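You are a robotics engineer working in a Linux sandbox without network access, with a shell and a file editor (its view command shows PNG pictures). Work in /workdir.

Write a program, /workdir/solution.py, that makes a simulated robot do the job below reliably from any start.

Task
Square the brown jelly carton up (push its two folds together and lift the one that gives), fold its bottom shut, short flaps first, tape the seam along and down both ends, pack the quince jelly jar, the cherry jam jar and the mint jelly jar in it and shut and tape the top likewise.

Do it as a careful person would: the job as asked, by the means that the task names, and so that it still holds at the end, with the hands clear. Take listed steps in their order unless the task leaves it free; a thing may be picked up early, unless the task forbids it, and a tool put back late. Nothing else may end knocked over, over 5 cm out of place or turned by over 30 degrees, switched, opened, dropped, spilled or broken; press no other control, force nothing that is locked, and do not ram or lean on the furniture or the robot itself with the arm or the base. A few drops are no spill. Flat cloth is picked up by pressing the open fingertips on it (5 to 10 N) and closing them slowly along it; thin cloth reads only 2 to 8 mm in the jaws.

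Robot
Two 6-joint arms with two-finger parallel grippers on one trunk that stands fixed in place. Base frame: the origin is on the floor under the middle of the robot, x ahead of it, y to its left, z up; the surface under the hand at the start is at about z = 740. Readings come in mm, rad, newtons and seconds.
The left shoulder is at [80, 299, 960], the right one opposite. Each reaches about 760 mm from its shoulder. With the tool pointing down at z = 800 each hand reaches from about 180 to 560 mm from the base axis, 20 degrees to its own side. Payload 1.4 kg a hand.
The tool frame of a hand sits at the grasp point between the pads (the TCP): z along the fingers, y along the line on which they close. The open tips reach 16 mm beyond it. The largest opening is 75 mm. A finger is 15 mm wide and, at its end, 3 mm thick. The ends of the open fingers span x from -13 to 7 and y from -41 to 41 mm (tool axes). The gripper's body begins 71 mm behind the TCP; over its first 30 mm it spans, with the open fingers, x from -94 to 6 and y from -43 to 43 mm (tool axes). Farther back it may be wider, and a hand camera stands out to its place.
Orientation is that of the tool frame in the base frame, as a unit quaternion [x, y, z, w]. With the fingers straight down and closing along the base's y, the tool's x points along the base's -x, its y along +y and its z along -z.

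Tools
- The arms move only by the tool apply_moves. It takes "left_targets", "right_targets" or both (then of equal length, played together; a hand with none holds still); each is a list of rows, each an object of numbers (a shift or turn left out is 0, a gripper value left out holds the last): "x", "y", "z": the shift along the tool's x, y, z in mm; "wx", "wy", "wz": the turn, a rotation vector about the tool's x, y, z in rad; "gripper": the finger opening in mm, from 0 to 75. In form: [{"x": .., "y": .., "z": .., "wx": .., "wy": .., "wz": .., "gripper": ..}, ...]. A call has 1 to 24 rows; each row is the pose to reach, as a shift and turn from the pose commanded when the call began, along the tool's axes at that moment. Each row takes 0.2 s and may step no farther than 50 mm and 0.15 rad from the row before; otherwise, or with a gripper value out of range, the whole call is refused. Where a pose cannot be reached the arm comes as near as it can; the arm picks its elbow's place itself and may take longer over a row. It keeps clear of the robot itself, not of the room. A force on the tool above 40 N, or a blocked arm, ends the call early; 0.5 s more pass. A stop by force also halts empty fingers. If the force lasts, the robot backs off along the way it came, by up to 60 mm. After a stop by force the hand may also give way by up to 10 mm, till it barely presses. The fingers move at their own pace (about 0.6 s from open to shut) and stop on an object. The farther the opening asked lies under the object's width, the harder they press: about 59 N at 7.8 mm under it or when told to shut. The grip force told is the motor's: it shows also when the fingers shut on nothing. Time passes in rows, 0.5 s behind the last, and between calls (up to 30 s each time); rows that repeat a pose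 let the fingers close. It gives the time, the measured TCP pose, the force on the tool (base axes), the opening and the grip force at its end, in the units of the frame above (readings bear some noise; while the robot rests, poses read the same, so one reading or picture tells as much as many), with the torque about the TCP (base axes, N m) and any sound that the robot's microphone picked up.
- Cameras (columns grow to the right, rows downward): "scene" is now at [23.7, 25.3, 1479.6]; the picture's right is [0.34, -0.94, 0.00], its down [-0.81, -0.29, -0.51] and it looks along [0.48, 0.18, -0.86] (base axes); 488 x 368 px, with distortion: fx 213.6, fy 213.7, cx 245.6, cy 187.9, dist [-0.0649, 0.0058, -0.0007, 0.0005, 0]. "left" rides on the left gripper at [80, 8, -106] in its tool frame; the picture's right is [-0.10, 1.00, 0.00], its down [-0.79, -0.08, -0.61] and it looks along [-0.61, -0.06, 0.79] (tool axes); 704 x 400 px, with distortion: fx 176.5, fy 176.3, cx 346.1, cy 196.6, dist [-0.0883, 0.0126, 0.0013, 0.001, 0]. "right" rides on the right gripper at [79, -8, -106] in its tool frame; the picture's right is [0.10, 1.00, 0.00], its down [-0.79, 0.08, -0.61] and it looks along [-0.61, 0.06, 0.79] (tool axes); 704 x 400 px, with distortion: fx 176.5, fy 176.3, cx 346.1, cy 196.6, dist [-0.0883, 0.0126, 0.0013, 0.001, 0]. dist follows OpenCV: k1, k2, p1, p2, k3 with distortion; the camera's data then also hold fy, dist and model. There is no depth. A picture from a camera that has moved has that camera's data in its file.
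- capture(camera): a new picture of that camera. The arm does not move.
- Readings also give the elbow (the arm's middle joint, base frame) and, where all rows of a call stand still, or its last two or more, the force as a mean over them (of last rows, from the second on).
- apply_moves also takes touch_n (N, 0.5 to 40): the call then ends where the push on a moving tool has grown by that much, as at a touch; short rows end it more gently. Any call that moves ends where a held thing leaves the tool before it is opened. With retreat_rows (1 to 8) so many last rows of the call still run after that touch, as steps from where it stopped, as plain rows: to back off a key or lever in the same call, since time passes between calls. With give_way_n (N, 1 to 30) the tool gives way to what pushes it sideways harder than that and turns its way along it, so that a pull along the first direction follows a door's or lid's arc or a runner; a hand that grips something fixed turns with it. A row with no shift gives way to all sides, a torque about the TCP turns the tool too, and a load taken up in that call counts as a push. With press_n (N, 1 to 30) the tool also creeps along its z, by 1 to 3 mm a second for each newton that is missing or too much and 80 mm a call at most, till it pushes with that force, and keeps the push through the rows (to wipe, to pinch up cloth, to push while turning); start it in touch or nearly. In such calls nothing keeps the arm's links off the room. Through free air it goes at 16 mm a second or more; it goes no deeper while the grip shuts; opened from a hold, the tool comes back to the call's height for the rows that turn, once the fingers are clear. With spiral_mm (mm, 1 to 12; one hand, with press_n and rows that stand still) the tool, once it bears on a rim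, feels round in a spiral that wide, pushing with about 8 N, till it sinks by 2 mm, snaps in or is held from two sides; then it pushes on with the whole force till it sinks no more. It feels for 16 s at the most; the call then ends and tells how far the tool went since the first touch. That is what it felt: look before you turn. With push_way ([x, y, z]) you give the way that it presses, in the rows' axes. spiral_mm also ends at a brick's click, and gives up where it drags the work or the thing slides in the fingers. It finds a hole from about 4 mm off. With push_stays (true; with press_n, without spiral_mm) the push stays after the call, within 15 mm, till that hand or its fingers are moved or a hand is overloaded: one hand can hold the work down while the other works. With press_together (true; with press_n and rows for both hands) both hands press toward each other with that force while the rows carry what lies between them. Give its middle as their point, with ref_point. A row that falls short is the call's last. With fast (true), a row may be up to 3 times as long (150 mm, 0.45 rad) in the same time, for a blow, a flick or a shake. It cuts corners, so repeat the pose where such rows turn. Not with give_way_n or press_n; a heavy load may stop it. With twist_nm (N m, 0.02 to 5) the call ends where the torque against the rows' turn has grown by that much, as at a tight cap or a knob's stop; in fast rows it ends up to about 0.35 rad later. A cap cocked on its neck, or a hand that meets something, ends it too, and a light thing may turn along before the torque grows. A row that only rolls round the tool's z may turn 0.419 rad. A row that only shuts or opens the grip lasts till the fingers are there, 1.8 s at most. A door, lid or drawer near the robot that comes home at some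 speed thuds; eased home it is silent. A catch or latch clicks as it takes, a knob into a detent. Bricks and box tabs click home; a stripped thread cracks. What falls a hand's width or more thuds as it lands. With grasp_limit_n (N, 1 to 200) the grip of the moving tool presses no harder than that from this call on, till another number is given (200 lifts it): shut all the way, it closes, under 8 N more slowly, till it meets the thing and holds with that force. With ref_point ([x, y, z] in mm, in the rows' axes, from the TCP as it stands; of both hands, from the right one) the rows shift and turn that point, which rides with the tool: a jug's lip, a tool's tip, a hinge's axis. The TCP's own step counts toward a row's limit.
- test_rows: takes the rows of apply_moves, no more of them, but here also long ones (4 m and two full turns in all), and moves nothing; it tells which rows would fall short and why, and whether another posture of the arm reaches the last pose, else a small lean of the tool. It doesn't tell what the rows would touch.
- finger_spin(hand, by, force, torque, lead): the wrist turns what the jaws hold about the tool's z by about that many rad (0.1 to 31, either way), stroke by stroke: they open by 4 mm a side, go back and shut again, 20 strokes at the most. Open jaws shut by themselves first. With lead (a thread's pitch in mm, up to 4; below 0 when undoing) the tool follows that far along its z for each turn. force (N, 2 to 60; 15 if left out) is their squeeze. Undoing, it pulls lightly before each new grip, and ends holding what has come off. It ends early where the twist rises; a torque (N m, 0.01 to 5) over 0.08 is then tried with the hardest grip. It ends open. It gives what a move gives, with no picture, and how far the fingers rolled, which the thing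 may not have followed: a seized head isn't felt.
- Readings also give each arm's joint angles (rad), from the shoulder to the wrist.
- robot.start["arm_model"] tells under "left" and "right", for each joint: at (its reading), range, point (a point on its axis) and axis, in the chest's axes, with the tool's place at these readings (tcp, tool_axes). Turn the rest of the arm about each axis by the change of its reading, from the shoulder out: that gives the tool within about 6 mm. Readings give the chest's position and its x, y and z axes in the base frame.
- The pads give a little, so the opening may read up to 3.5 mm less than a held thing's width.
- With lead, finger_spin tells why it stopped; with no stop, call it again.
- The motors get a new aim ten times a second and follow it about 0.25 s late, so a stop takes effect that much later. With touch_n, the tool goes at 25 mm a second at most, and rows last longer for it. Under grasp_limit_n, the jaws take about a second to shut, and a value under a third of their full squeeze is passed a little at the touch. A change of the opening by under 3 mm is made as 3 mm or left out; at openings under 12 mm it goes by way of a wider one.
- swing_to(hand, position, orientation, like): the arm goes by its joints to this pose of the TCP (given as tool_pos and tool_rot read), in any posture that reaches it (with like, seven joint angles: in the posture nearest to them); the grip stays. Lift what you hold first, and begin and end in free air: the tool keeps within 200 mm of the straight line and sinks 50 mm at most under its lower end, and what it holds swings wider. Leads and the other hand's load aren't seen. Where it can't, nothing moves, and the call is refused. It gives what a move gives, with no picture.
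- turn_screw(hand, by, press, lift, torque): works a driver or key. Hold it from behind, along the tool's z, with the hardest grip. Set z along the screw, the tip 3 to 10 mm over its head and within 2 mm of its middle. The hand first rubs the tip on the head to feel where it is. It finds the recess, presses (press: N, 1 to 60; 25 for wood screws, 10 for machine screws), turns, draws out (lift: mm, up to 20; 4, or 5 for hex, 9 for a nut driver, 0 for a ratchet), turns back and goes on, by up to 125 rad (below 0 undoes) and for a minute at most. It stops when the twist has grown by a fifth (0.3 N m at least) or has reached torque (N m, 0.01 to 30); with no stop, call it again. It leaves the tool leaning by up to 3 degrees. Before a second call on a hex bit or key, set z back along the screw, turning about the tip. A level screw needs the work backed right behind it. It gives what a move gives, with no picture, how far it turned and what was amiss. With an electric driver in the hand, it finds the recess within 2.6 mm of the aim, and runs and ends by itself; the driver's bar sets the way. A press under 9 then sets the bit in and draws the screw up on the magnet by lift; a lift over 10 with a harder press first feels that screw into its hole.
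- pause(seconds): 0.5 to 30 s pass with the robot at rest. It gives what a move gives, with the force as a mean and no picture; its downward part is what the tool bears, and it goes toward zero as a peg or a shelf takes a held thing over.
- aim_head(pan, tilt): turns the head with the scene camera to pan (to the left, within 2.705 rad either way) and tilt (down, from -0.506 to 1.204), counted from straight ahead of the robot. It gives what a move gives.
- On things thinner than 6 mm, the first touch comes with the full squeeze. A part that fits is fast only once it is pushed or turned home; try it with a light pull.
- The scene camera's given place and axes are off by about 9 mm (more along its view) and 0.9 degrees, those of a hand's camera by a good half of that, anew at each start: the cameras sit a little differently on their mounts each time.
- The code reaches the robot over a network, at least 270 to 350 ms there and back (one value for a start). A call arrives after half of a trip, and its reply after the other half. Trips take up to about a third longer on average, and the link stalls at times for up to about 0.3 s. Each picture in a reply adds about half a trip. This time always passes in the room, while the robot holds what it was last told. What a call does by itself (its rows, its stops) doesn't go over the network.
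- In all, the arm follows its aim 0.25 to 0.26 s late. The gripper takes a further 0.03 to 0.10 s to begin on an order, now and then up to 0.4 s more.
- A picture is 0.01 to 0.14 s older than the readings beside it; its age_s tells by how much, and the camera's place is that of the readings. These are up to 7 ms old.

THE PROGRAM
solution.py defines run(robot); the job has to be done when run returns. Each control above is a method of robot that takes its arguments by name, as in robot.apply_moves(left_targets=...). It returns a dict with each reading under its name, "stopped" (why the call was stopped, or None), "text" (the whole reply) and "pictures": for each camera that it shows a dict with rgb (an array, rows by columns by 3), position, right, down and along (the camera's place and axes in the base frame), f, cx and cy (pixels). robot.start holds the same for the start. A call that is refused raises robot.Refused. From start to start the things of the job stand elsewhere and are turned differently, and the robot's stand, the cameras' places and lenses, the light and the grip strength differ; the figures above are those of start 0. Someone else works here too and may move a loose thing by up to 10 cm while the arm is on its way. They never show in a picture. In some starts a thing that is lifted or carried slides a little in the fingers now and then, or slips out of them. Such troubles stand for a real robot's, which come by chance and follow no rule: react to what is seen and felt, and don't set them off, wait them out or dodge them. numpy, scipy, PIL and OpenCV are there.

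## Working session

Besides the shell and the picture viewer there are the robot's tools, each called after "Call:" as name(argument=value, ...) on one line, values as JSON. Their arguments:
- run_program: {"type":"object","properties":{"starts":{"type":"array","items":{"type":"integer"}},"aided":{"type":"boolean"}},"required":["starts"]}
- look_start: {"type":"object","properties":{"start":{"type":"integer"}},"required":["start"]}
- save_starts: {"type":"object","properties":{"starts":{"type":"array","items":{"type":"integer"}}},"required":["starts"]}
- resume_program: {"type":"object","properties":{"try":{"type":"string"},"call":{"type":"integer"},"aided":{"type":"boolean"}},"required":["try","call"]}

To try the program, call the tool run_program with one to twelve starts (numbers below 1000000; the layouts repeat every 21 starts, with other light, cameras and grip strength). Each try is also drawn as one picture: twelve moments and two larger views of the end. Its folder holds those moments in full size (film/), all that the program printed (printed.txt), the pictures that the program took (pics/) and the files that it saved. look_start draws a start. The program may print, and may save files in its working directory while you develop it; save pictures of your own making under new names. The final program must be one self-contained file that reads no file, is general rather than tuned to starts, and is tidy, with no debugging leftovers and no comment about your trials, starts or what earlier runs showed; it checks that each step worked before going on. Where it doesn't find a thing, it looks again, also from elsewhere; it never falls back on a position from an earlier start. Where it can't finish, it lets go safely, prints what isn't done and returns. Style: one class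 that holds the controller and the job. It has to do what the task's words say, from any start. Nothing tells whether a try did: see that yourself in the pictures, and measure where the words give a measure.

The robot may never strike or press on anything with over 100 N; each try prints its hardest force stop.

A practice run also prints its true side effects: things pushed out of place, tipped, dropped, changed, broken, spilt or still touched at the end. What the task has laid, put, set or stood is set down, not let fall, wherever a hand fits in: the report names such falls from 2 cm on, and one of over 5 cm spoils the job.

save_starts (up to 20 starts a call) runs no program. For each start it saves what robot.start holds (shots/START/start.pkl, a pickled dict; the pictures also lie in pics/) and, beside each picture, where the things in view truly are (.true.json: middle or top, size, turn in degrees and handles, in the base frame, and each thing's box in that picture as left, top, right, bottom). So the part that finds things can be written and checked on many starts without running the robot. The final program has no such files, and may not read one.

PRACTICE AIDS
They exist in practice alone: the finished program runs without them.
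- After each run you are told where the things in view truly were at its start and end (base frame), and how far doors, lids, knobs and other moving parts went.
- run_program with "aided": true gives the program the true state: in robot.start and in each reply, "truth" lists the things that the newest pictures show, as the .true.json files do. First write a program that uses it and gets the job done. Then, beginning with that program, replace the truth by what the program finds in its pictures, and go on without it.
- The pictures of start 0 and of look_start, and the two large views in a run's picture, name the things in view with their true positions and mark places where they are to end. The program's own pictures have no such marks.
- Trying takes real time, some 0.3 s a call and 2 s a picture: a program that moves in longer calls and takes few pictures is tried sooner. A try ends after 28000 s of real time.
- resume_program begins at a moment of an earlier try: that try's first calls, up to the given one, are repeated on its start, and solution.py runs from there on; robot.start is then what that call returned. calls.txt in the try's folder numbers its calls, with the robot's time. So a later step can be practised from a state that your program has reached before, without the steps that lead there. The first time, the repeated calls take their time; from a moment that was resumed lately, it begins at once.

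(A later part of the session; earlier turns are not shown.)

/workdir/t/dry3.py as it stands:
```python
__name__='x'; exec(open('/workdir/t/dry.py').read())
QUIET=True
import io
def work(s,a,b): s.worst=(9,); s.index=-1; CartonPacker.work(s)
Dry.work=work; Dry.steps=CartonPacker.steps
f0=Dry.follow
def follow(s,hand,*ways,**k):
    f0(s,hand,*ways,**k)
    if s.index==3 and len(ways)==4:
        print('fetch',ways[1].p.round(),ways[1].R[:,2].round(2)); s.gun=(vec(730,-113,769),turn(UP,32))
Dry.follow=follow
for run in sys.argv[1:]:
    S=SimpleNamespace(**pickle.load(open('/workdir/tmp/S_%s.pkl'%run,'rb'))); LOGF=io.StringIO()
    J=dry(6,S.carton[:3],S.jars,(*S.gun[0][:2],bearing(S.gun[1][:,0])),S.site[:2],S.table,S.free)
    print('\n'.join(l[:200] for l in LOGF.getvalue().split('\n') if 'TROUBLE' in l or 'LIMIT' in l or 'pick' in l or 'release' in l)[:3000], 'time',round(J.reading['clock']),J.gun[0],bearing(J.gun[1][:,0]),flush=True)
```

```bash
cd /workdir && cat src/e_steps.py
```

```text
    # ------------------------------------------------------------ jars

    def grasp(self, hand, at, slope, height, skip=None):
        """The best way to grip a jar standing there with the fingers leaning so, and the room that it leaves."""
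        outward, turns = bearing(at - FOOT[hand]), np.arange(-100, 101, 20)
        ways = [Way(level(at, height), leaning(heading(outward + by), slope), 75) for by in turns]
        rooms = self.room(hand, [[way, backed(way, 35), *run_up(way)] for way in ways], skip)
        k = np.argmax(np.minimum(rooms, 22) - np.abs(turns) / 10)
        return ways[k], rooms[k]

    def packing_grasp(self, name, at):
        """The hand, the way and the room for gripping a jar by its lid, as the carton is narrow."""
        options = [(hand, *self.grasp(hand, at, -SLOTS[name][2], JAR_TOP - 4, name)) for hand in HANDS]
        return max(options, key=lambda option: option[2])

    def take_jar(self, hand, name, way):
        """Picks a jar up, after looking at it again from just short of the grip if the hand doesn't hide it."""
        at, upright = self.jars[name], way.R[2, 2] < -0.95
        self.handled.add(name)
        self.travel(hand, run_up(way)[0])
        if upright:
            self.follow(hand, run_up(way)[1], step=15)
        for view in map(self.look, (hand, 'scene') if way.R[2, 2] < -0.8 else ('scene',)):
            near = [jar for jar in find_jars(view, at, 130) if ball_distance(self.things(name), jar.at) > 0]
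            shifts = [jar.at - at for jar in near if norm(jar.at - at) < 25]
            if shifts and view.name == hand:
                at = at + (shifts[0] if way.R[2, 2] < -0.9 else (shifts[0] @ way.R[:, 1]) * way.R[:, 1])
            if shifts:
                break
        else:
            if upright or in_sight(view, at) or not self.tries and any(jar.score > 0.8 for jar in near):
                raise RuntimeError('the jar is not where it was')
        self.pick(hand, way._replace(p=level(at, way.p[2])), 35, 52, jar_balls(at), JAR_WEIGHT, at - 38 * UP)

    def put_jar(self, hand, name, way):
        del self.jars[name]
        try:
            self.put(hand, way)
        finally:
            self.jars[name] = level(way.p, JAR_TOP)
        self.park()

    def free_spots(self, name, costs):
        """The cells of the map where a jar has room, the cheapest first."""
        taken = ball_distance(self.things(name), GRID + 30 * UP) < 62
        taken |= (panel_distance(self.panels(), GRID + 30 * UP) < 60) | (self.free < 50)
        costs = np.where(taken, np.inf, costs + 150 * self.hidden + 0.1 * norm(GRID - self.jars[name]))[::2, ::2]
        return GRID[::2, ::2].reshape(-1, 3)[np.argsort(costs, None)[:np.isfinite(costs).sum()]]

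    def shift_jar(self, name, costs):
        """Carries a jar to the cheapest free cell of the map that a hand can take it to."""
        grips = [(hand, slope, TABLE + 45 + slope / 5) for slope in (0, 20, 35, 48, 58) for hand in HANDS]
        grips = [(grip, way) for grip in grips
                 for way, room in [self.grasp(grip[0], self.jars[name], *grip[1:], name)] if room > 8]
        for spot, ((hand, slope, height), way) in product(self.free_spots(name, costs), grips):
            if abs(norm((spot - FOOT[hand])[:2]) - 330 - 4.5 * slope) < 150 and SIDE[hand] * spot[1] > -200:
                end, room = self.grasp(hand, spot, slope, height, name)
                if room > 12 and (self.on_map(REACH, spot) > 470 or self.packing_grasp(name, spot)[2] > 20):
                    self.take_jar(hand, name, way)
                    return self.put_jar(hand, name, end)
        raise RuntimeError('there is nowhere to put a jar')

    def right_jar(self, name, jar):
        """Stands a fallen jar up; if no hand can, first lays it down elsewhere with its lid toward the robot."""
        self.jars[name], across, plans = level(jar.at, JAR_TOP), cross(UP, jar.axis), []
        self.handled.add(name)
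        self.park()
        grips = [Way(jar.at + 12 * jar.axis, frame(lean(-jar.axis, slope), way_round * across), 75)
                 for slope in range(-48, 57, 8) for way_round in (1, -1)]
        spots = self.free_spots(name, AWKWARD + 0.3 * norm(GRID - jar.at))[:200:25]
        for hand in HANDS:
            reached = [grip for grip in grips if self.room(hand, [[grip, *run_up(grip)]], name) > 0]
            for grip, spot, yaw, rise in product(reached, spots, range(0, 360, 30), (0, 90)):
                R = turn(UP, yaw - bearing(jar.axis)) @ turn(across, -rise)
                end = Way(level(spot, TABLE + 26 + rise / 10) + R @ (grip.p - jar.at), R @ grip.R, 75)
                cost = norm(spot - jar.at) / 20 + (0 if rise else 100 + abs(wrap(yaw - bearing(FOOT[hand] - spot))))
                plans.append((hand, cost, [grip, end, *run_up(grip), *run_up(end)]))
        hand, (grip, end, *_) = self.best(plans, name)
        self.travel(hand, run_up(grip)[0])
        self.pick(hand, grip, 35, 52, np.c_[jar.at + vec([-14], [14]) * jar.axis, [34, 34]], JAR_WEIGHT, jar.at)
        self.put_jar(hand, name, end)

    def in_the_way(self, points):
        """How deep points lie in the space that hands and carton sweep."""
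        x, y, _ = np.moveaxis(points - self.site, -1, 0)
        return np.maximum(np.minimum(155 - np.abs(x - 420), 470 - np.abs(y - 10)),
                          np.minimum(220 - np.abs(x - 420), 190 - np.abs(y)))

    def clear_jars(self):
        """Takes the jars out of the way of the work, the lying carton's way to its place included."""
        states = [self.carton]
        if self.stance == 'lying' and self.carton[WALL_ANGLE] < SQUARE:
            while self.carton[WALL_ANGLE] < AJAR and self.next_slide(states[-1]).any():
                states += list(states[-1] + np.linspace(0.25, 1, 4)[:, None] * self.next_slide(states[-1]))
            states.append(sheared(states[-1], 150))

        def depth(points):
            swept = np.min([panel_distance(carton_panels(self.stance, state), points + 30 * UP) for state in states], 0)
            kept = ball_distance(self.gun_room, points + 45 * UP)
            return np.max([self.in_the_way(points), 55 - swept, 58 - kept], 0)

        for _ in range(3 * len(SLOTS)):
            names = [name for name, at in self.jars.items() if depth(level(at, TABLE)) > 0]
            if not names:
                return
            costs = np.interp(depth(GRID), [-45, -12, -8, 500], [0, 70, 1e4, 1.05e4]) + AWKWARD
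            self.shift_jar(min(names, key=lambda name: self.on_map(REACH, self.jars[name])), costs)
        raise RuntimeError('the jars stay in the way')

    def pack(self, name):
        """Stands a jar in the carton; one that is far off is first brought nearer."""
        along, across, slope = SLOTS[name]
        self.park()
        self.locate()
        if self.tries and self.count_as_packed(name, map(self.look, ('scene', *HANDS))):
            return
        self.drag(345, 0, 180, 40)
        self.find_jars()
        for _ in range(3):
            hand, way, room = self.packing_grasp(name, self.jars[name])
            if room > 10:
                break
            self.shift_jar(name, AWKWARD + 1e3 * (panel_distance(self.panels(), GRID) < 130))
        else:
            raise RuntimeError('a jar is out of reach')
        middle, d, i = self.carton_frame()

        def inside(place, z, slope, grip=None):
            return Way(level(middle + place * d + across * i, z), leaning(-d, -slope), grip)

        self.take_jar(hand, name, way)
        origin = self.jars.pop(name)
        try:
            self.travel(hand, inside(10, 1003, -18))
            self.confirm()
            first = min(along, 62) if not 0 < along < 60 else 15
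            self.follow(hand, inside(15, 940, -5), inside(first, 900, slope), step=25)
            self.settle(hand)
            self.follow(hand, inside(first, 828, slope), inside(along, 828, slope), step=18)
            self.release(hand, inside(along, 814 if along > 0 else 811, slope, 61))
            self.follow(hand, inside(along, 880, slope), inside(10, 960, -12), inside(10, 1000, -18), step=30)
            if not self.count_as_packed(name, [self.look(hand)]) and not self.count_as_packed(name, self.views([middle])):
                raise RuntimeError('a jar does not stand in the carton')
        except RuntimeError:
            self.jars[name] = origin
            raise

    def place_in_carton(self, point):
        """A point's place along and across the upright carton, or None if it lies outside."""
        middle, d, i = self.carton_frame()
        place = vec(d, i) @ (point - middle)
        return place if self.stance == 'upright' and (np.abs(place) < (HALF_LENGTH, HALF_WIDTH)).all() else None

    def count_as_packed(self, name, views):
        """Whether a view shows a jar in the carton besides those already packed."""
        for view in views:
            for jar in find_jars(view, self.carton, 130):
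                place = self.place_in_carton(jar.at)
                if place is not None and all(norm(place - other) > 32 for other in self.packed.values()):
                    self.packed[name] = place
                    self.jars.pop(name, None)
                    return True
        return False

    # ------------------------------------------------------------ squaring up

    def flat_site(self):
        return np.r_[self.site[:2] + (420, -22), -90, FLAT, np.zeros(8)]

    def next_slide(self, state):
        """The next change that takes the flat carton toward its place: first shifts, then turns."""
        miss = self.flat_site() - sheared(state, FLAT)
        miss[2], miss[3:] = wrap(miss[2]), 0
        if norm(miss[:2]) < 18 and abs(miss[2]) < 5:
            return 0 * miss
        miss[2] = np.clip(miss[2], -70, 70) if norm(miss[:2]) < 70 else 0
        return miss

    def slide(self):
        """Slides the flat carton to its place under the fingertips: one hand shifts it, both hands turn it."""
        for _ in range(7):
            self.take_stock()
            change = self.next_slide(self.carton)
            if not change.any():
                return
            states = sheared(self.carton, FLAT) + np.linspace(0, 1, 7)[:, None] * change
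            above = 45 + 150 * sin(self.carton[WALL_ANGLE])

            def stroke(place, R, opening, force):
                ways = [fingertip(level(state, TABLE + 9) + turn(UP, state[2]) @ place, R, opening, -force * UP)
                        for state in states]
                return [backed(ways[0], above), *ways, backed(ways[-1], above)]

            if change[2]:
                place = vec(135 * sin(states[3, 2]), 105 * cos(states[3, 2]), 0)
                choices = [[(hand, 2 * slope, stroke(SIDE[hand] * place, leaning(EX, slope), 0, 7)) for slope in (11, 22, 33)]
                           for hand in HANDS]
            else:
                choices = [[(hand, abs(place) / 20 + slope / 5, stroke(place * EX, leaning(heading(toward), slope), 75, 12))
                            for hand, place, toward, slope in product(HANDS, (-100, 0, 100), range(0, 360, 30), (0, 15, 30))]]
            paths = {hand: ways[1:-1] for hand, ways in map(self.best, choices)}
            first = {hand: ways[0] for hand, ways in paths.items()}
            self.approach(raised(first, above))
            self.move(raised(first, 12), step=15)
            self.move(raised(first, 0), first, step=4)
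            self.expect('lying', self.carton + change)
            self.move(*[{hand: dragging(*ways[k:k + 2]) for hand, ways in paths.items()} for k in range(6)], step=12)
            last = {hand: ways[-1] for hand, ways in paths.items()}
            self.move(last, raised(last, 0), raised(last, above))
        raise RuntimeError('the flat carton does not slide to its place')

    def best(self, plans, skip='carton'):
        """Of plans, each a hand, a cost and ways, the cheapest that leaves enough room; a new try asks for less."""
        rated = []
        for hand in {plan[0] for plan in plans}:
            own = [plan for plan in plans if plan[0] == hand]
            rooms = self.room(hand, [ways for _, _, ways in own], skip)
            rated += [(min(room, 40) - cost - 1e3 * (room < 0), hand, ways)
                      for room, (_, cost, ways) in zip(rooms, own) if room > -4 - self.tries]
        if not rated:
            raise RuntimeError('no hand reaches there')
        return max(rated, key=lambda plan: plan[0])[1:]

    def approach(self, ways):
        """Brings the hands to their first ways, and looks whether the carton is still there."""
        for hand, way in ways.items():
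            self.travel(hand, way)
        self.confirm()

    def lower_folds(self):
        """The edges of the wall that the carton lies on, the direction from left to right, and the side for the cameras."""
        u = heading(self.carton[2])
        middle = carton_middle('lying', sheared(self.carton, 0)) - 75 * u
        return middle - 110 * u, middle + 110 * u, u, cross(u, UP)

    def pop_open(self):
        """Pushes the two folds together, lifts the one that gives, and holds the walls square."""
        (left, right, u, camera), start = self.lower_folds(), self.carton[WALL_ANGLE]
        stop, right, rise = level(left - 8 * u, TABLE + TIP_CORNER), right - 6 * u, 0

        def folds(angle, push=0, radius=151, out=2.5, gap=0):
            tip = hinged(right, -u, angle - 90, radius + gap, out - 3.5)[0] + rise * UP
            return {'left': fingertip(stop, edgewise(u, 50, camera), 0, push * u - 3 * UP),
                    'right': fingertip(tip, edgewise(-u, 50, camera), 0, -push * u)}

        # The right fingertip has to meet its fold within 2 mm in height, so it first feels for the table.
        touch = folds(start, gap=30)
        touch['right'] = touch['right']._replace(p=level(touch['right'].p, touch['left'].p[2]), force=-3 * UP)
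        self.approach(raised(touch, 45))
        self.move(raised(touch, 10), raised(touch, 0), touch, touch, step=7)
        rise = self.felt('right')[2] - stop[2] + (self.tries + 1) % 3 - 1
        height = folds(start)['right'].p[2]
        self.move(folds(start, gap=30))
        for gap in (22, 15, *range(9, -25, -3)):
            self.move(folds(start, gap=gap))
            lag = self.felt('right', NONE) - level(self.goal['right'].p, height)
            if lag @ u > 5:
                break
            rise -= 0.6 * lag[2]
        stop, right = self.felt('left'), right + (gap + lag @ u) * u
        self.move(*[folds(start, push) for push in range(2, 6)], step=4)
        self.move(*[folds(*row) for row in POP if start < 8 or row[0] > start + 5 and row[1] < 10], step=15)
        share, _, state = self.fit(self.look('scene'), 'lying', sheared(self.carton, 90))
        if share < 0.55 or state[WALL_ANGLE] < 70:
            self.move(*[folds(angle, 0, 145, 8) for angle in (65, 40, 20)], folds(10, gap=25), step=15)
            raise RuntimeError('the carton stays flat')
        self.guesses.append(('lying', sheared(state, 30)))
< truncated lines 269-469 >
...(angle))})
        tip, outside = self.felt('right'), self.on_flap(left, 0, 50)
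        self.follow('left', near(98), near(90, 0, 115), backed(outside, 70), outside)
        self.follow('right', fingertip(tip, leaning(right.toward, 44), 0, -11 * UP), holding(0))
        self.fold_long([left], lambda angle: {'right': holding(angle)})

    def fold_long_flaps(self):
        """Folds both long flaps. The left hand then spreads its fingers over the two, and the right one is free."""
        left, right = map(self.long_flap, HANDS)
        if self.packed and right.start < 15:
            self.fold_in_turn(left, right)
        else:
            self.approach({flap.hand: self.on_flap(flap, flap.start, 40) for flap in (left, right)})
            self.fold_long([left, right])
        tip = self.felt('left')

        def spread(opening, roll, force, shared=0, slope=50):
            R = turn(left.toward, roll) @ leaning(left.toward, slope)
            way = fingertip(tip - opening / 2 * R[:, 1], R, opening, -force * UP)
            return way._replace(point=TIP + opening / 2 * (1 - shared) * EY)

        self.follow('left', *[spread(opening, -15, 9) for opening in (0, 12, 24, 36, 48, 56, 56)], spread(56, -6, 9),
                    spread(56, 0, 9), spread(56, 0, 12, 0.7))
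        at = self.felt('right')
        self.follow('right', *[fingertip(at - out * right.inward + up * UP, leaning(right.toward, 52))
                               for out, up in ((0, 0), (20, 25), (130, 100))])
        self.follow('left', spread(56, 0, 13, 1, 40), spread(56, 0, 18, 1, 28))
        self.estimate[CARTON[UPPER_FLAPS]] = 90
        if self.read_flaps((0, 2), 30, 100).min() < 62:
            raise RuntimeError('a long flap springs back')
        self.estimate[CARTON[UPPER_FLAPS]] = 90

    # ------------------------------------------------------------ taping

    def carrying_room(self, start, end):
        return self.room('right', [ways for _, _, ways in gun_carries(start, end)], 'all').max()

    def slide_gun(self, shift):
        """Slides the gun where it lies too far off for a square grip, pinching the end of its handle askew."""
        at, axes = self.gun
        plans = []
        for slope, skew in product((45, 50, 55), range(-40, 41, 10)):
            grip = Way(at + axes @ vec(-134, HANDLE[1], 5), leaning(turn(UP, skew) @ axes[:, 0], slope), 75)
            end = grip._replace(p=grip.p + shift)
            plans.append(('right', abs(skew) / 2, [grip, end, *run_up(grip), *run_up(end)]))
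        grip, end = self.best(plans, 'gun')[1][:2]
        self.travel('right', run_up(grip)[0])
        self.close_on('right', grip, 15)
        self.follow('right', end._replace(grip=0), step=12)
        self.follow('right', end, end, *run_up(end)[::-1], step=15, grasp_limit_n=200)

    def coax_gun(self, inward):
        """Draws the gun under one fingertip, with the arm stretched to the very end of its handle."""
        at, axes = self.gun
        tip, plans = at + axes @ vec(-145, HANDLE[1], 14), []
        for slope, side in product((56, 60, 64), (1, -1)):
            way = fingertip(tip, edgewise(turn(UP, -14 * side) @ -inward, slope, side * EY), 0, -7 * UP)
            plans.append(('right', 1.5 * slope, [way, way._replace(p=way.p + 90 * inward - 12 * UP), backed(way, 25, 15)]))
        way, end, above = self.best(plans, 'gun')[1]
        self.travel('right', above)
        self.follow('right', backed(way, 10), backed(way, 0), way, step=6)
        self.follow('right', dragging(way, end), end, backed(end, 0), backed(end, 45), step=10)

    def fetch_gun(self):
        for _ in range(5):
            self.find_gun()
            if self.carrying_room(self.gun, self.gun) > 10:
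                return
            handle = self.gun[0] + self.gun[1] @ vec(-134, HANDLE[1], 0)
            inward = heading(bearing(FOOT['right'] - handle))
            if norm((FOOT['right'] - handle)[:2]) < 712:
                self.slide_gun(110 * inward)
            else:
                self.coax_gun(inward)
        raise RuntimeError('the tape gun does not come nearer')

    def choose_gun_stand(self):
        """Finds a pose for the gun, out of the way of the work, from which it can be taken with the grip for taping."""
        self.fetch_gun()
        spots = GRID[::2, ::2][((self.free > 55) & (norm((GRID - FOOT['right'])[..., :2]) < 600))[::2, ::2]]
        poses = [(level(spot, GUN_HEIGHT), turn(UP, yaw)) for spot in spots for yaw in range(0, 76, 15)]
        balls = np.array([gun_balls(*pose)[:, :3] for pose in poses])
        costs = 2 * np.maximum(self.in_the_way(balls).max(1), 0) + np.maximum(35 - self.on_map(self.table, balls), 0).mean(1)
        costs += 200 * (panel_distance(carton_panels('lying', self.flat_site()), balls - 25 * UP).min(1) < 40)
        costs += 20 * self.on_map(self.hidden, balls).mean(1) + [0.1 * norm(at - self.gun[0]) for at, _ in poses]
        cheap = np.argsort(costs)[:1500]
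        grips = [[on_gun(poses[k][0] + off * EX, poses[k][1], TAPING_GRIP) for off in (0, 18)] for k in cheap]
        rooms = self.room('right', [[grip, farther, *run_up(grip), *run_up(farther)] for grip, farther in grips], 'all')
        cheap = cheap[np.argsort(costs[cheap] - 2 * np.minimum(rooms, 22) + 1e3 * (rooms < 5))][:np.sum(rooms >= 5)]
        home = self.home_pose()
        for k in cheap[:300]:
            if all(self.carrying_room(pose, poses[k]) > 10 for pose in (self.gun, home)):
                grip, carry = on_gun(*poses[k], TAPING_GRIP), self.best(gun_carries(self.gun, poses[k]), 'all')[1]
                joints = [self.solve('right', way.p, way.R)[0] for way in (grip, *run_up(grip), *carry)]
                hands = [np.column_stack(self.balls('right', q, grip.grip)) for q in joints]
                self.gun_stand, self.gun_room = poses[k], np.concatenate([gun_balls(*poses[k]), *hands])
                return
        raise RuntimeError('there is no place for the tape gun')

    def take_gun(self, grip):
        """Looks at the gun again from above the grip, and picks it up."""
        self.travel('right', run_up(on_gun(*self.gun, grip))[0])
        handle = self.gun[0] + self.gun[1] @ HANDLE
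        for camera in ('right', 'scene'):
            gun = find_gun(self.look(camera), handle, 90)
            if gun and norm(gun[0] - self.gun[0]) < 25:
                self.gun = gun
                break
        else:
            if self.tries < 2:      # later, the hand may just be hiding it
                raise RuntimeError('the tape gun is not where it was')
        at, axes = self.gun
        self.pick('right', on_gun(at, axes, grip), 200, 22, gun_balls(at, axes), GUN_WEIGHT, at + axes @ GUN_BALANCE)

    def carry_gun(self, at, axes):
        for _ in range(3):
            self.find_gun()
            if norm(at - self.gun[0]) < 25 and angle_between(axes, self.gun[1]) < 0.2:
                return
            start, end = self.best(gun_carries(self.gun, (at, axes)), 'gun')[1][:2]
            self.take_gun(start._replace(p=(start.p - self.gun[0]) @ self.gun[1], R=self.gun[1].T @ start.R))
            self.put_gun(end, (at, axes))
        raise RuntimeError('the tape gun does not stay where it is laid')

    def home_pose(self, start=None):
        """Where the gun lay at first; a little turned and back along its handle, if the hand doesn't reach that far."""
        at, axes = self.gun_home
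        poses = [(at - back * R[:, 0], R) for back in (0, 15, 30, 60, 90, 120)
                 for R in [turn(UP, by) @ axes for by in (0, -10, 10, -19, 19)]]
        return max(poses, key=lambda pose: min(self.carrying_room(start or pose, pose), 15))

    def return_gun(self):
        if not self.gun_home:
            return
        self.carry_gun(*self.home_pose(self.gun))
        for _ in range(3):
            miss = self.gun_home[0] - self.gun[0]
            if norm(miss) < 40:
                return
            self.slide_gun(miss - 28 * unit(miss))
            self.find_gun()
        raise RuntimeError('the tape gun does not go back to its place')

    def put_gun(self, way, pose):
        self.gun = None
        try:
            self.put('right', way)
        finally:
            self.gun = pose
        self.park('right')

    def seal(self, x):
        """Shuts the long flaps and tapes them."""
        self.take_stock()
        self.carry_gun(*self.gun_stand)
        if self.tries:
            self.read_flaps((0, 2), 0, 90)
        self.drag(x, 6, 153, 14 if self.carton[8] < 20 else 18)
        try:
            self.fold_long_flaps()
            self.tape()
        except RuntimeError:
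            self.estimate[CARTON[[8, 10]]] = np.minimum(self.carton[[8, 10]], 45)
            raise
        self.check_tape()

    def tape(self):
        """Takes the gun and tapes up the far end, along the seam and down the near end."""
        middle, d, i = self.carton_frame()
        top, drift = middle + 52 * UP, np.zeros(3)
        lever = (ROLLER - TAPING_GRIP.p) @ TAPING_GRIP.R

        def place(along, up):
            return top + along * d + up * UP + np.interp(along, [104, 116], [0, 5]) * i

        def roll(along, up, tilt, ahead=0, down=0):
            axes = rolling_axes(d, tilt)
            way = on_gun(place(along, up) + drift - axes @ ROLLER, axes, TAPING_GRIP)
            return way._replace(grip=None, force=ahead * d - down * UP, point=lever)

        def run(rows, steer=False):
            for group in [[row] for row in rows] if steer else [rows]:
                self.follow('right', *[roll(*row) for row in group], step=5, swing=0.06)
                if steer:
                    lag = place(*group[0][:2]) - self.felt('right', lever)
                    drift[:] += 0.6 * np.clip(lag - (lag @ d) * d * bool(group[0][3]), -10, 10)

        def beside(up, force=NONE):
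            return fingertip(top + (2.5 + up) * UP - 52 * i + 20 * d, leaning(heading(-105), 45), 0, force)

        self.take_gun(TAPING_GRIP)
        origin, self.gun = self.gun, None
        try:
            self.travel('right', roll(-176, -45, -2))
            # The tape catches only near the middle of the wall; it is then heard to come off the roll.
            for aside in (-1 - 1.4 * self.gun_shift()[2], -8, 16):
                top, self.heard = top + aside * i, ''
                self.follow('right', roll(-158, -LEG, -6), step=12)
                run(TO_WALL, True)
                run(FIRST_END)
                if 'rip' in self.heard:
                    break
                run([(-155, 15, 0)])
            else:
                raise RuntimeError('the tape does not catch')
            for more in (0, 8, 16):
                run([(-128, 19 + more, 0), (more - 92, 19 + more, 2), *[(more - 92, 13, 2, 0, down) for down in (1, 5)], SEAM[0]])
                if (place(*SEAM[0][:2]) - self.felt('right', lever)) @ d < 22:
                    break
                run([(-130, 0, 0)])
            else:
                raise RuntimeError('the roller does not get over the edge')
            held = self.goal['left']
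            self.follow('left', backed(held, 0), backed(held, 25), beside(25), beside(2), beside(0, -18 * UP), step=12)
            run(SEAM[1:])
            run(OVER_EDGE, True)
            self.follow('left', beside(0, 3 * d - 19 * UP))
            self.heard = ''
            run(LAST_END)
            for tilt in (34, 28, 22):
                if tilt > 30 or 'snap' not in self.heard:
                    run([(125, -LEG, tilt, -5, 0)])
            run([(150, -LEG, 30), (170, 12 - LEG, 30)])
            self.follow('left', beside(0), beside(45))
            self.park('left')
        except RuntimeError:
            self.gun = origin
            raise
        self.put_gun(on_gun(*self.gun_stand, TAPING_GRIP), self.gun_stand)

    def gun_shift(self):
        """How the gun sits in the fingers; the roller is off by more than the hub, being farther from them."""
        view = self.look('right')
        p, R = true_chain('right', self.errors('right'), view.q, view.loads)[:2]
        axes = R @ TAPING_GRIP.R.T
        shift = hub_shift(view, p - axes @ TAPING_GRIP.p, axes)
        if norm(shift) > 9:
            raise RuntimeError('the tape gun has slid in the fingers')
        return shift

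    def check_tape(self):
        """Looks whether the tape lies along the seam and down both ends."""
        self.locate()
        middle, d, i = self.carton_frame()
        top = middle + 53 * UP
        shares = [taped(self.look('scene'), top, d, i, (-100, 100))]
        for hand in HANDS:
            edge = top + 113 * SIDE[hand] * d
            ways = (way for within in (55, 60, 70) for way in self.viewpoints(hand, edge - 25 * UP, 1, -SIDE[hand] * d, within))
            if way := next(ways, None):
                self.travel(hand, way)
                shares.append(taped(self.look(hand), edge, -UP, i, (10, 32)))
            self.park()
        if np.any(np.array(shares) < 0.7):
            raise RuntimeError('the tape does not hold')

    # ------------------------------------------------------------ the whole job

    def steps(self):
        return [('find the carton', self.find_flat_carton), ('calibrate', self.calibrate),
                ('find the jars and the tape gun', self.survey), ('find a place for the tape gun', self.choose_gun_stand),
                ('make room', self.slide), ('lay the tape gun ready', lambda: self.carry_gun(*self.gun_stand)),
                ('calibrate there', self.calibrate),
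                ('square the carton up', self.square_up), ('turn it bottom up', self.stand_up),
                ("fold the bottom's short flaps", self.fold_short_flaps), ('shut and tape the bottom', self.seal, 424),
                ('turn the carton upright', self.turn_upright),
                *[(f'pack the {name} jar', self.pack, name) for name in SLOTS],
                ("fold the top's short flaps", self.fold_short_flaps), ('shut and tape the top', self.seal, 444),
                ('put the tape gun back', self.return_gun),
                ('take the hands clear', self.park)]

    def attempt(self, step, *arguments):
        """Tries a step a few times, and tells what went wrong last if it never works."""
        for self.tries in range(TRIES):
            trouble = failure(step, *arguments)
            if not trouble or all(failure(self.withdraw) for _ in range(TRIES)):
                break
        return trouble

    def work(self):
        """Does the steps in their order; after one that fails for good, only those that tidy up."""
        undone, steps = [], self.steps()
        for words, *step in steps:
            if undone and (words, *step) not in steps[-2:]:
                undone.append(words)
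            elif trouble := self.attempt(*step):
                undone.append(f'{words} ({trouble})')
        if undone:
            print('Not done:', '; '.join(undone))


def run(robot):
    CartonPacker(robot).work()
```

```bash
cd /workdir && sed -n 268,470p src/e_steps.py
```

```text
        self.guesses.append(('lying', sheared(state, 30)))
        self.expect('lying', state)

    def square_up(self):
        """Opens the carton and bends its walls well past square, a fold between the jaws, as they spring back."""
        def fork(angle, down=0, over=0, out=0):
            _, along, outward = hinged(right, -u, angle - 90, 0)
            tip = right + 150 * along + (3 / sin(angle / 2) - 12 / np.tan(np.radians(angle / 2)) + out) * unit(along + u)
            return fingertip(tip, edgewise(-u, min(62, 90 - angle / 2), camera), 24, -down * along - over * outward)

        def stop(back, up, slope=58):
            return fingertip(left - back * u + up * UP, edgewise(u, slope, camera))

        self.take_stock()
        if self.carton[WALL_ANGLE] > SQUARE:
            return
        popped = self.carton[WALL_ANGLE] < AJAR
        if popped:
            self.slide()
            self.pop_open()
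        (left, right, u, camera), start = self.lower_folds(), self.carton[WALL_ANGLE]
        if popped:
            self.move(*[{'left': stop(2, 0), 'right': fork(start, 3, 3, out)} for out in (12, 6, 0, 0)])
        else:
            self.approach({'left': stop(25, 35), 'right': fork(start, out=55)})
            self.move({'left': stop(14, 0), 'right': fork(start, out=20)}, {'left': stop(4, 0), 'right': fork(start)}, step=10)
        self.follow('right', *[fork(a, np.interp(a, [35, 70], [1, 4]), np.interp(a, [35, 80], [1, 3]))
                               for a in np.arange(106, start, -8)[::-1]])
        self.follow('left', stop(105, 25), stop(200, 70, 35))
        self.follow('right', *[fork(a, np.interp(a, [114, 140], [3.5, 2.5]), np.interp(a, [114, 140], [3.5, 6]))
                               for a in np.linspace(114, 142, 6)], step=15)
        self.wait(4 + 4 * self.tries)
        self.follow('right', *[fork(a, 2, (a - 90) / 20) for a in (130, 120, 110, 100, 90)], fork(88), fork(86, out=50))
        self.guesses += [('lying', sheared(self.carton, angle)) for angle in (60, 75)]
        self.expect('lying', sheared(self.carton, 86))
        self.park()
        self.locate()
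        if self.carton[WALL_ANGLE] < SQUARE:
            raise RuntimeError('the carton springs back')

    # ------------------------------------------------------------ turning and moving the carton

    def tip_over(self, inward, reach, grip, roll, start, top, end):
        """Takes the carton between the open hands and turns its top away from the robot by a quarter."""
        def hold(at, share=0, gap=0, force=8, line=-EY):
            angle = roll + 90 * share
            tilt = min(18, np.degrees(np.arcsin(min(1, 0.225 / abs(cos(angle))))))
            return clamp(at, line, reach + gap, angle, tilt + gap / 3, grip, force)

        self.approach(hold(start + 15 * UP, 0, 28, 0, inward))
        self.move(*[hold(start, 0, gap, force, inward) for gap, force in ((22, 0), (0, 0), (0, 8))], step=10)
        above = vec(start[0], end[1], top)
        self.move(hold(start + 10 * UP, line=inward), hold(above),
                  *[hold(above + share * (level(end, top) - above), share) for share in np.linspace(0, 1, 16)[1:]],
                  hold(end + 15 * UP, 1), step=15)
        self.move(hold(end - 2 * UP, 1), step=4)
        self.move(hold(end, 1, 0, 0), hold(end, 1, 8, 0), hold(end, 0.85, 26, 0), step=10)

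    def stand_up(self):
        """Stands the square carton on its top flaps, bottom up."""
        self.take_stock()
        if self.stance == 'lying':
            middle, d, _ = self.carton_frame()
            end = self.site + vec(390, 0, 866)
            self.tip_over(d, 114, 60, -55, middle, 905, end)
            self.expect('stilted', np.r_[end[:2], 90, 90, np.zeros(8)])
            self.park()
            self.locate()
        if self.stance != 'stilted':
            raise RuntimeError('the carton has not turned')

    def drag(self, x, y, yaw, tolerance=14):
        """Pinches a long flap's edge and draws the standing carton to a place."""
        def pinch(state, side, place, slope, way_round):
            inward, angle = -side * heading(state[2] + 90), state[9 - side]
            hinge = carton_middle(self.stance, state) + LONG_HINGE * UP - HALF_WIDTH * inward + place * heading(state[2])
            return Way(hinged(hinge, inward, angle, FLAP - 23, -3.5)[0],
                       turn(cross(UP, inward), angle) @ leaning(way_round * heading(state[2]), slope), 45)

        for extra in (0, 0.4, 0.8, 1.2):
            self.park()
            self.locate()
            change = np.r_[self.site[:2] + (x, y) - self.carton[:2], yaw - self.carton[2], np.zeros(9)]
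            if max(norm(change[:2]), 2.8 * abs(change[2])) < tolerance + self.tries:
                return
            stroke, plans = change + np.clip(extra * change, -FLAP_GIVE, FLAP_GIVE), []
            sides = [side for side in (1, -1) if self.carton[9 - side] < 65]
            for hand, *grip in product(HANDS, sides, (-60, 0, 60), (-15, 0, 15, 30), (1, -1)):
                ways = [pinch(state, *grip) for state in self.carton + np.linspace(0, 1, 7)[:, None] * stroke]
                plans.append((hand, abs(grip[1]) / 20, [backed(ways[0], 0, 62), *ways, backed(ways[-1], 0, 62)]))
            hand, ways = self.best(plans)
            self.approach({hand: ways[0]})
            self.follow(hand, ways[1])
            self.follow(hand, *[ways[1]._replace(grip=0)] * 2, grasp_limit_n=30)
            self.expect(self.stance, self.carton + change)
            self.follow(hand, *[backed(way, 3)._replace(grip=0) for way in ways[1:-1]], ways[-2]._replace(grip=0),
                        step=18, swing=0.08)
            self.follow(hand, ways[-2], ways[-2], ways[-1], grasp_limit_n=200)
        raise RuntimeError('the carton does not follow to its place')

    def turn_upright(self):
        """Turns the carton in two quarter turns onto its taped bottom."""
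        self.take_stock()
        if self.stance == 'stilted':
            if abs(self.carton[2] - 180) > 6:
                middle = carton_middle(self.stance, self.carton)
                self.approach(clamp(middle + 20 * UP, -EY, 150, 0, 27, 75))
                self.move(*[clamp(middle, -EY, reach, 0, 27, 75, force)
                            for reach, force in ((132, 0), (82, 0), (82, 3), (82, 3), (82, 0), (110, 0))], step=10)
                self.expect('stilted', np.r_[self.carton[:2], 180, self.carton[3:]])
                self.locate()
            middle, _, i = self.carton_frame()
            end = self.site + vec(420, 0, 853)
            self.tip_over(i, 80, 40, -50, middle, 925, end)
            self.expect('on end', np.r_[end[:2], -90, 90, np.zeros(4), np.full(4, 90)])
            self.locate()
        if self.stance == 'on end':
            middle, d, i = self.carton_frame()
            end = self.site + vec(345, 0, 806)
            self.tip_over(d, 80, 40, -42, middle - 14 * i, 885, end)
            self.expect('upright', np.r_[end[:2], 180, 90, np.full(4, 90), np.zeros(4)])
            self.park()
            self.locate()
        if self.stance != 'upright':
            raise RuntimeError('the carton has not turned')

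    # ------------------------------------------------------------ flaps

    def read_flaps(self, flaps, least, most):
        view = self.look('scene')
        for flap in flaps:
            self.estimate[CARTON[8 + flap]] = flap_angle(view, self.stance, self.carton, flap, least, most)
        return self.carton[8:][list(flaps)]

    def fold_short_flaps(self):
        self.drag(395, 0, 90)
        middle, d, _ = self.carton_frame()

        def push(left, left_force, right, right_force, out=0):
            ways = {}
            for hand, angle, force in (('left', left, left_force), ('right', right, right_force)):
                inward = -SIDE[hand] * d
                tip, _, outward = hinged(middle + SHORT_HINGE * UP - HALF_LENGTH * inward, inward, angle, 55, out)
                slope = np.interp(angle, [0, 90, 98, 150], [60, 45, 35, 20])
                ways[hand] = fingertip(tip, leaning(inward, slope), 20, -force * outward)
            return ways

        start, crease = self.carton[[9, 11]], CREASE[self.stance]
        self.approach(push(start[0], 0, start[1], 0, 45))
        self.move(push(start[0], 0, start[1], 0, 15), *[push(*row) for row in FOLD + crease if row[0] >= start.min()])
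        self.wait(5 + 3 * self.tries)
        self.move(*[push(*row) for row in crease[::-1]], *[push(a, 0, a, 0) for a in (80, 60, 45)], push(45, 0, 45, 0, 40))
        self.estimate[CARTON[[9, 11]]] = 90 if self.stance == 'stilted' else 62, 90
        self.park()
        self.locate()
        if (self.read_flaps((1, 3), 0, 110) < (76 if self.stance == 'stilted' else 45, 76)).any():
            raise RuntimeError('a short flap springs back')

    def long_flap(self, hand):
        """A hand's work on the long flap on its side: its push is corrected by how far the fingertip lags."""
        middle, d, i = self.carton_frame()
        inward = SIDE[hand] * i
        hinge = middle + LONG_HINGE * UP - HALF_WIDTH * inward + (50 if self.packed else 35) * d
        return SimpleNamespace(hand=hand, hinge=hinge, inward=inward, toward=heading(-65 * SIDE[hand]), push=0, pull=0,
                               start=max(self.carton[9 + SIDE[hand]] - 8, 0))

    def on_flap(self, flap, angle, out=0, force=None):
        flap.tip, flap.along, flap.outward = hinged(flap.hinge, flap.inward, angle, 55, out)
        if force is None:
            force = NONE if out else flap.pull * flap.along - (7.7 * min(angle / 21, 1) + flap.push) * flap.outward
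        return fingertip(flap.tip, leaning(flap.toward, np.interp(angle, [0, 90], [70, 52])), 0, force)

    def fold_long(self, flaps, beside=lambda angle: {}):
        """Folds long flaps level; beside gives the way of a hand that meanwhile holds something down."""
        self.move({flap.hand: self.on_flap(flap, flap.start, 8) for flap in flaps})
        for angle in (0, 8, 16, 26, 38, 50, 62, 74, 85):
            ways = {flap.hand: self.on_flap(flap, max(angle, flap.start), 4 * (angle < flap.start)) for flap in flaps}
            self.move(ways | beside(angle))
            for flap in flaps:
                lag = flap.tip - self.felt(flap.hand)
                flap.push = np.clip(flap.push - 0.18 * lag @ flap.outward, -3, 5)
                flap.pull = np.clip(flap.pull + 0.18 * lag @ flap.along, -1.2, 1.2)
        self.move({flap.hand: self.on_flap(flap, 90, force=-9 * UP) for flap in flaps})

    def fold_in_turn(self, left, right):
        """Folds the long flaps one by one, as the near short flap has to be held down on the jars."""
        middle, d, i = self.carton_frame()

        def near(angle, force=0, out=0, sideways=0):
            tip, _, outward = hinged(middle + SHORT_HINGE * UP + HALF_LENGTH * d - 30 * i, -d, angle, 34, out)
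            return fingertip(tip, leaning(-d, np.interp(angle, [55, 90], [35, 15])), 0, sideways * i - force * outward)

        def brace(angle):
            return 4 * min(1, angle / 16) * cos(angle)

        def holding(angle):
            slope, force = (np.interp(angle, [50, 74], ends) for ends in ((33, 52), (20, 9)))
            return fingertip(tip, leaning(right.toward, slope), 0, -force * UP - brace(angle) * (angle < 55) * i)

        self.approach({'left': near(55, 0, 70), 'right': self.on_flap(right, 0, 50)})
        self.follow('left', near(55, 0, 10), near(62, 2), near(75, 6), near(90, 10), near(98, 20), step=12)
        self.fold_long([right], lambda angle: {'left': near(98, 20, 0, brace(angle))})
        tip, outside = self.felt('right'), self.on_flap(left, 0, 50)
```

```bash
cd /workdir && (time python3 t/dryall.py 6 12) 2>&1 | tail -30; (time python3 t/dry3.py 077_start2) 2>&1 | tail -20
```

```text
#### 6 [ 459.5  -47.4 -104. ] {'quince': [517.0, 249.0], 'cherry': [635.0, -6.0], 'mint': [336.0, -267.0]} [539.0, -406.0, 769.0] 10.0
stand (array([ 460., -520.,  769.]), np.float64(30.0))
 time 777
#### 12 [452.4 -10.1 163. ] {'quince': [760.0, 237.0], 'cherry': [544.0, 261.0], 'mint': [490.0, -302.0]} (539, -506) 10
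stand (array([ 500., -520.,  769.]), np.float64(45.0))
 time 799

real	0m26.296s
user	0m25.321s
sys	0m1.252s
  #69 release right [ 537.5 -257.   764. ] width 22
  #141 pick right [ 544.  -232.8  764. ] z [0.09, 0.33, -0.94] | 
  #173 release right [ 544.  -232.8  764. ] width 22
  #203 pick left [320. 560. 808.] z [-0.17, 0.04, -0.98] | 
  #212 release left [269.  43. 814.] width 52
  #219 pick left [240. 640. 808.] z [-0.06, -0.03, -1.0] | 
  #228 release left [299.  -4. 814.] width 52
  #235 pick left [440. 540. 808.] z [0.0, -0.0, -1.0] | 
  #244 release left [349.  38. 811.] width 52
  #300 pick right [ 544.  -232.8  764. ] z [0.09, 0.33, -0.94] | 
  #332 release right [ 544.  -232.8  764. ] width 22
  #342 pick right [ 531.  -281.1  764. ] z [0.18, 0.68, -0.71] | 
  #348 release right [ 681.6 -165.3  764. ] width 22
TROUBLE #374 the tape gun does not go back to its place ['return_gun:1984']
  #377 pick right [ 661.9 -180.7  764. ] z [0.56, 0.44, -0.71] | 
  #383 release right [ 685.5 -162.2  764. ] width 22 time 869 [773.3 -71.5 769. ] 38.0

real	0m14.459s
user	0m14.398s
sys	0m0.508s
```

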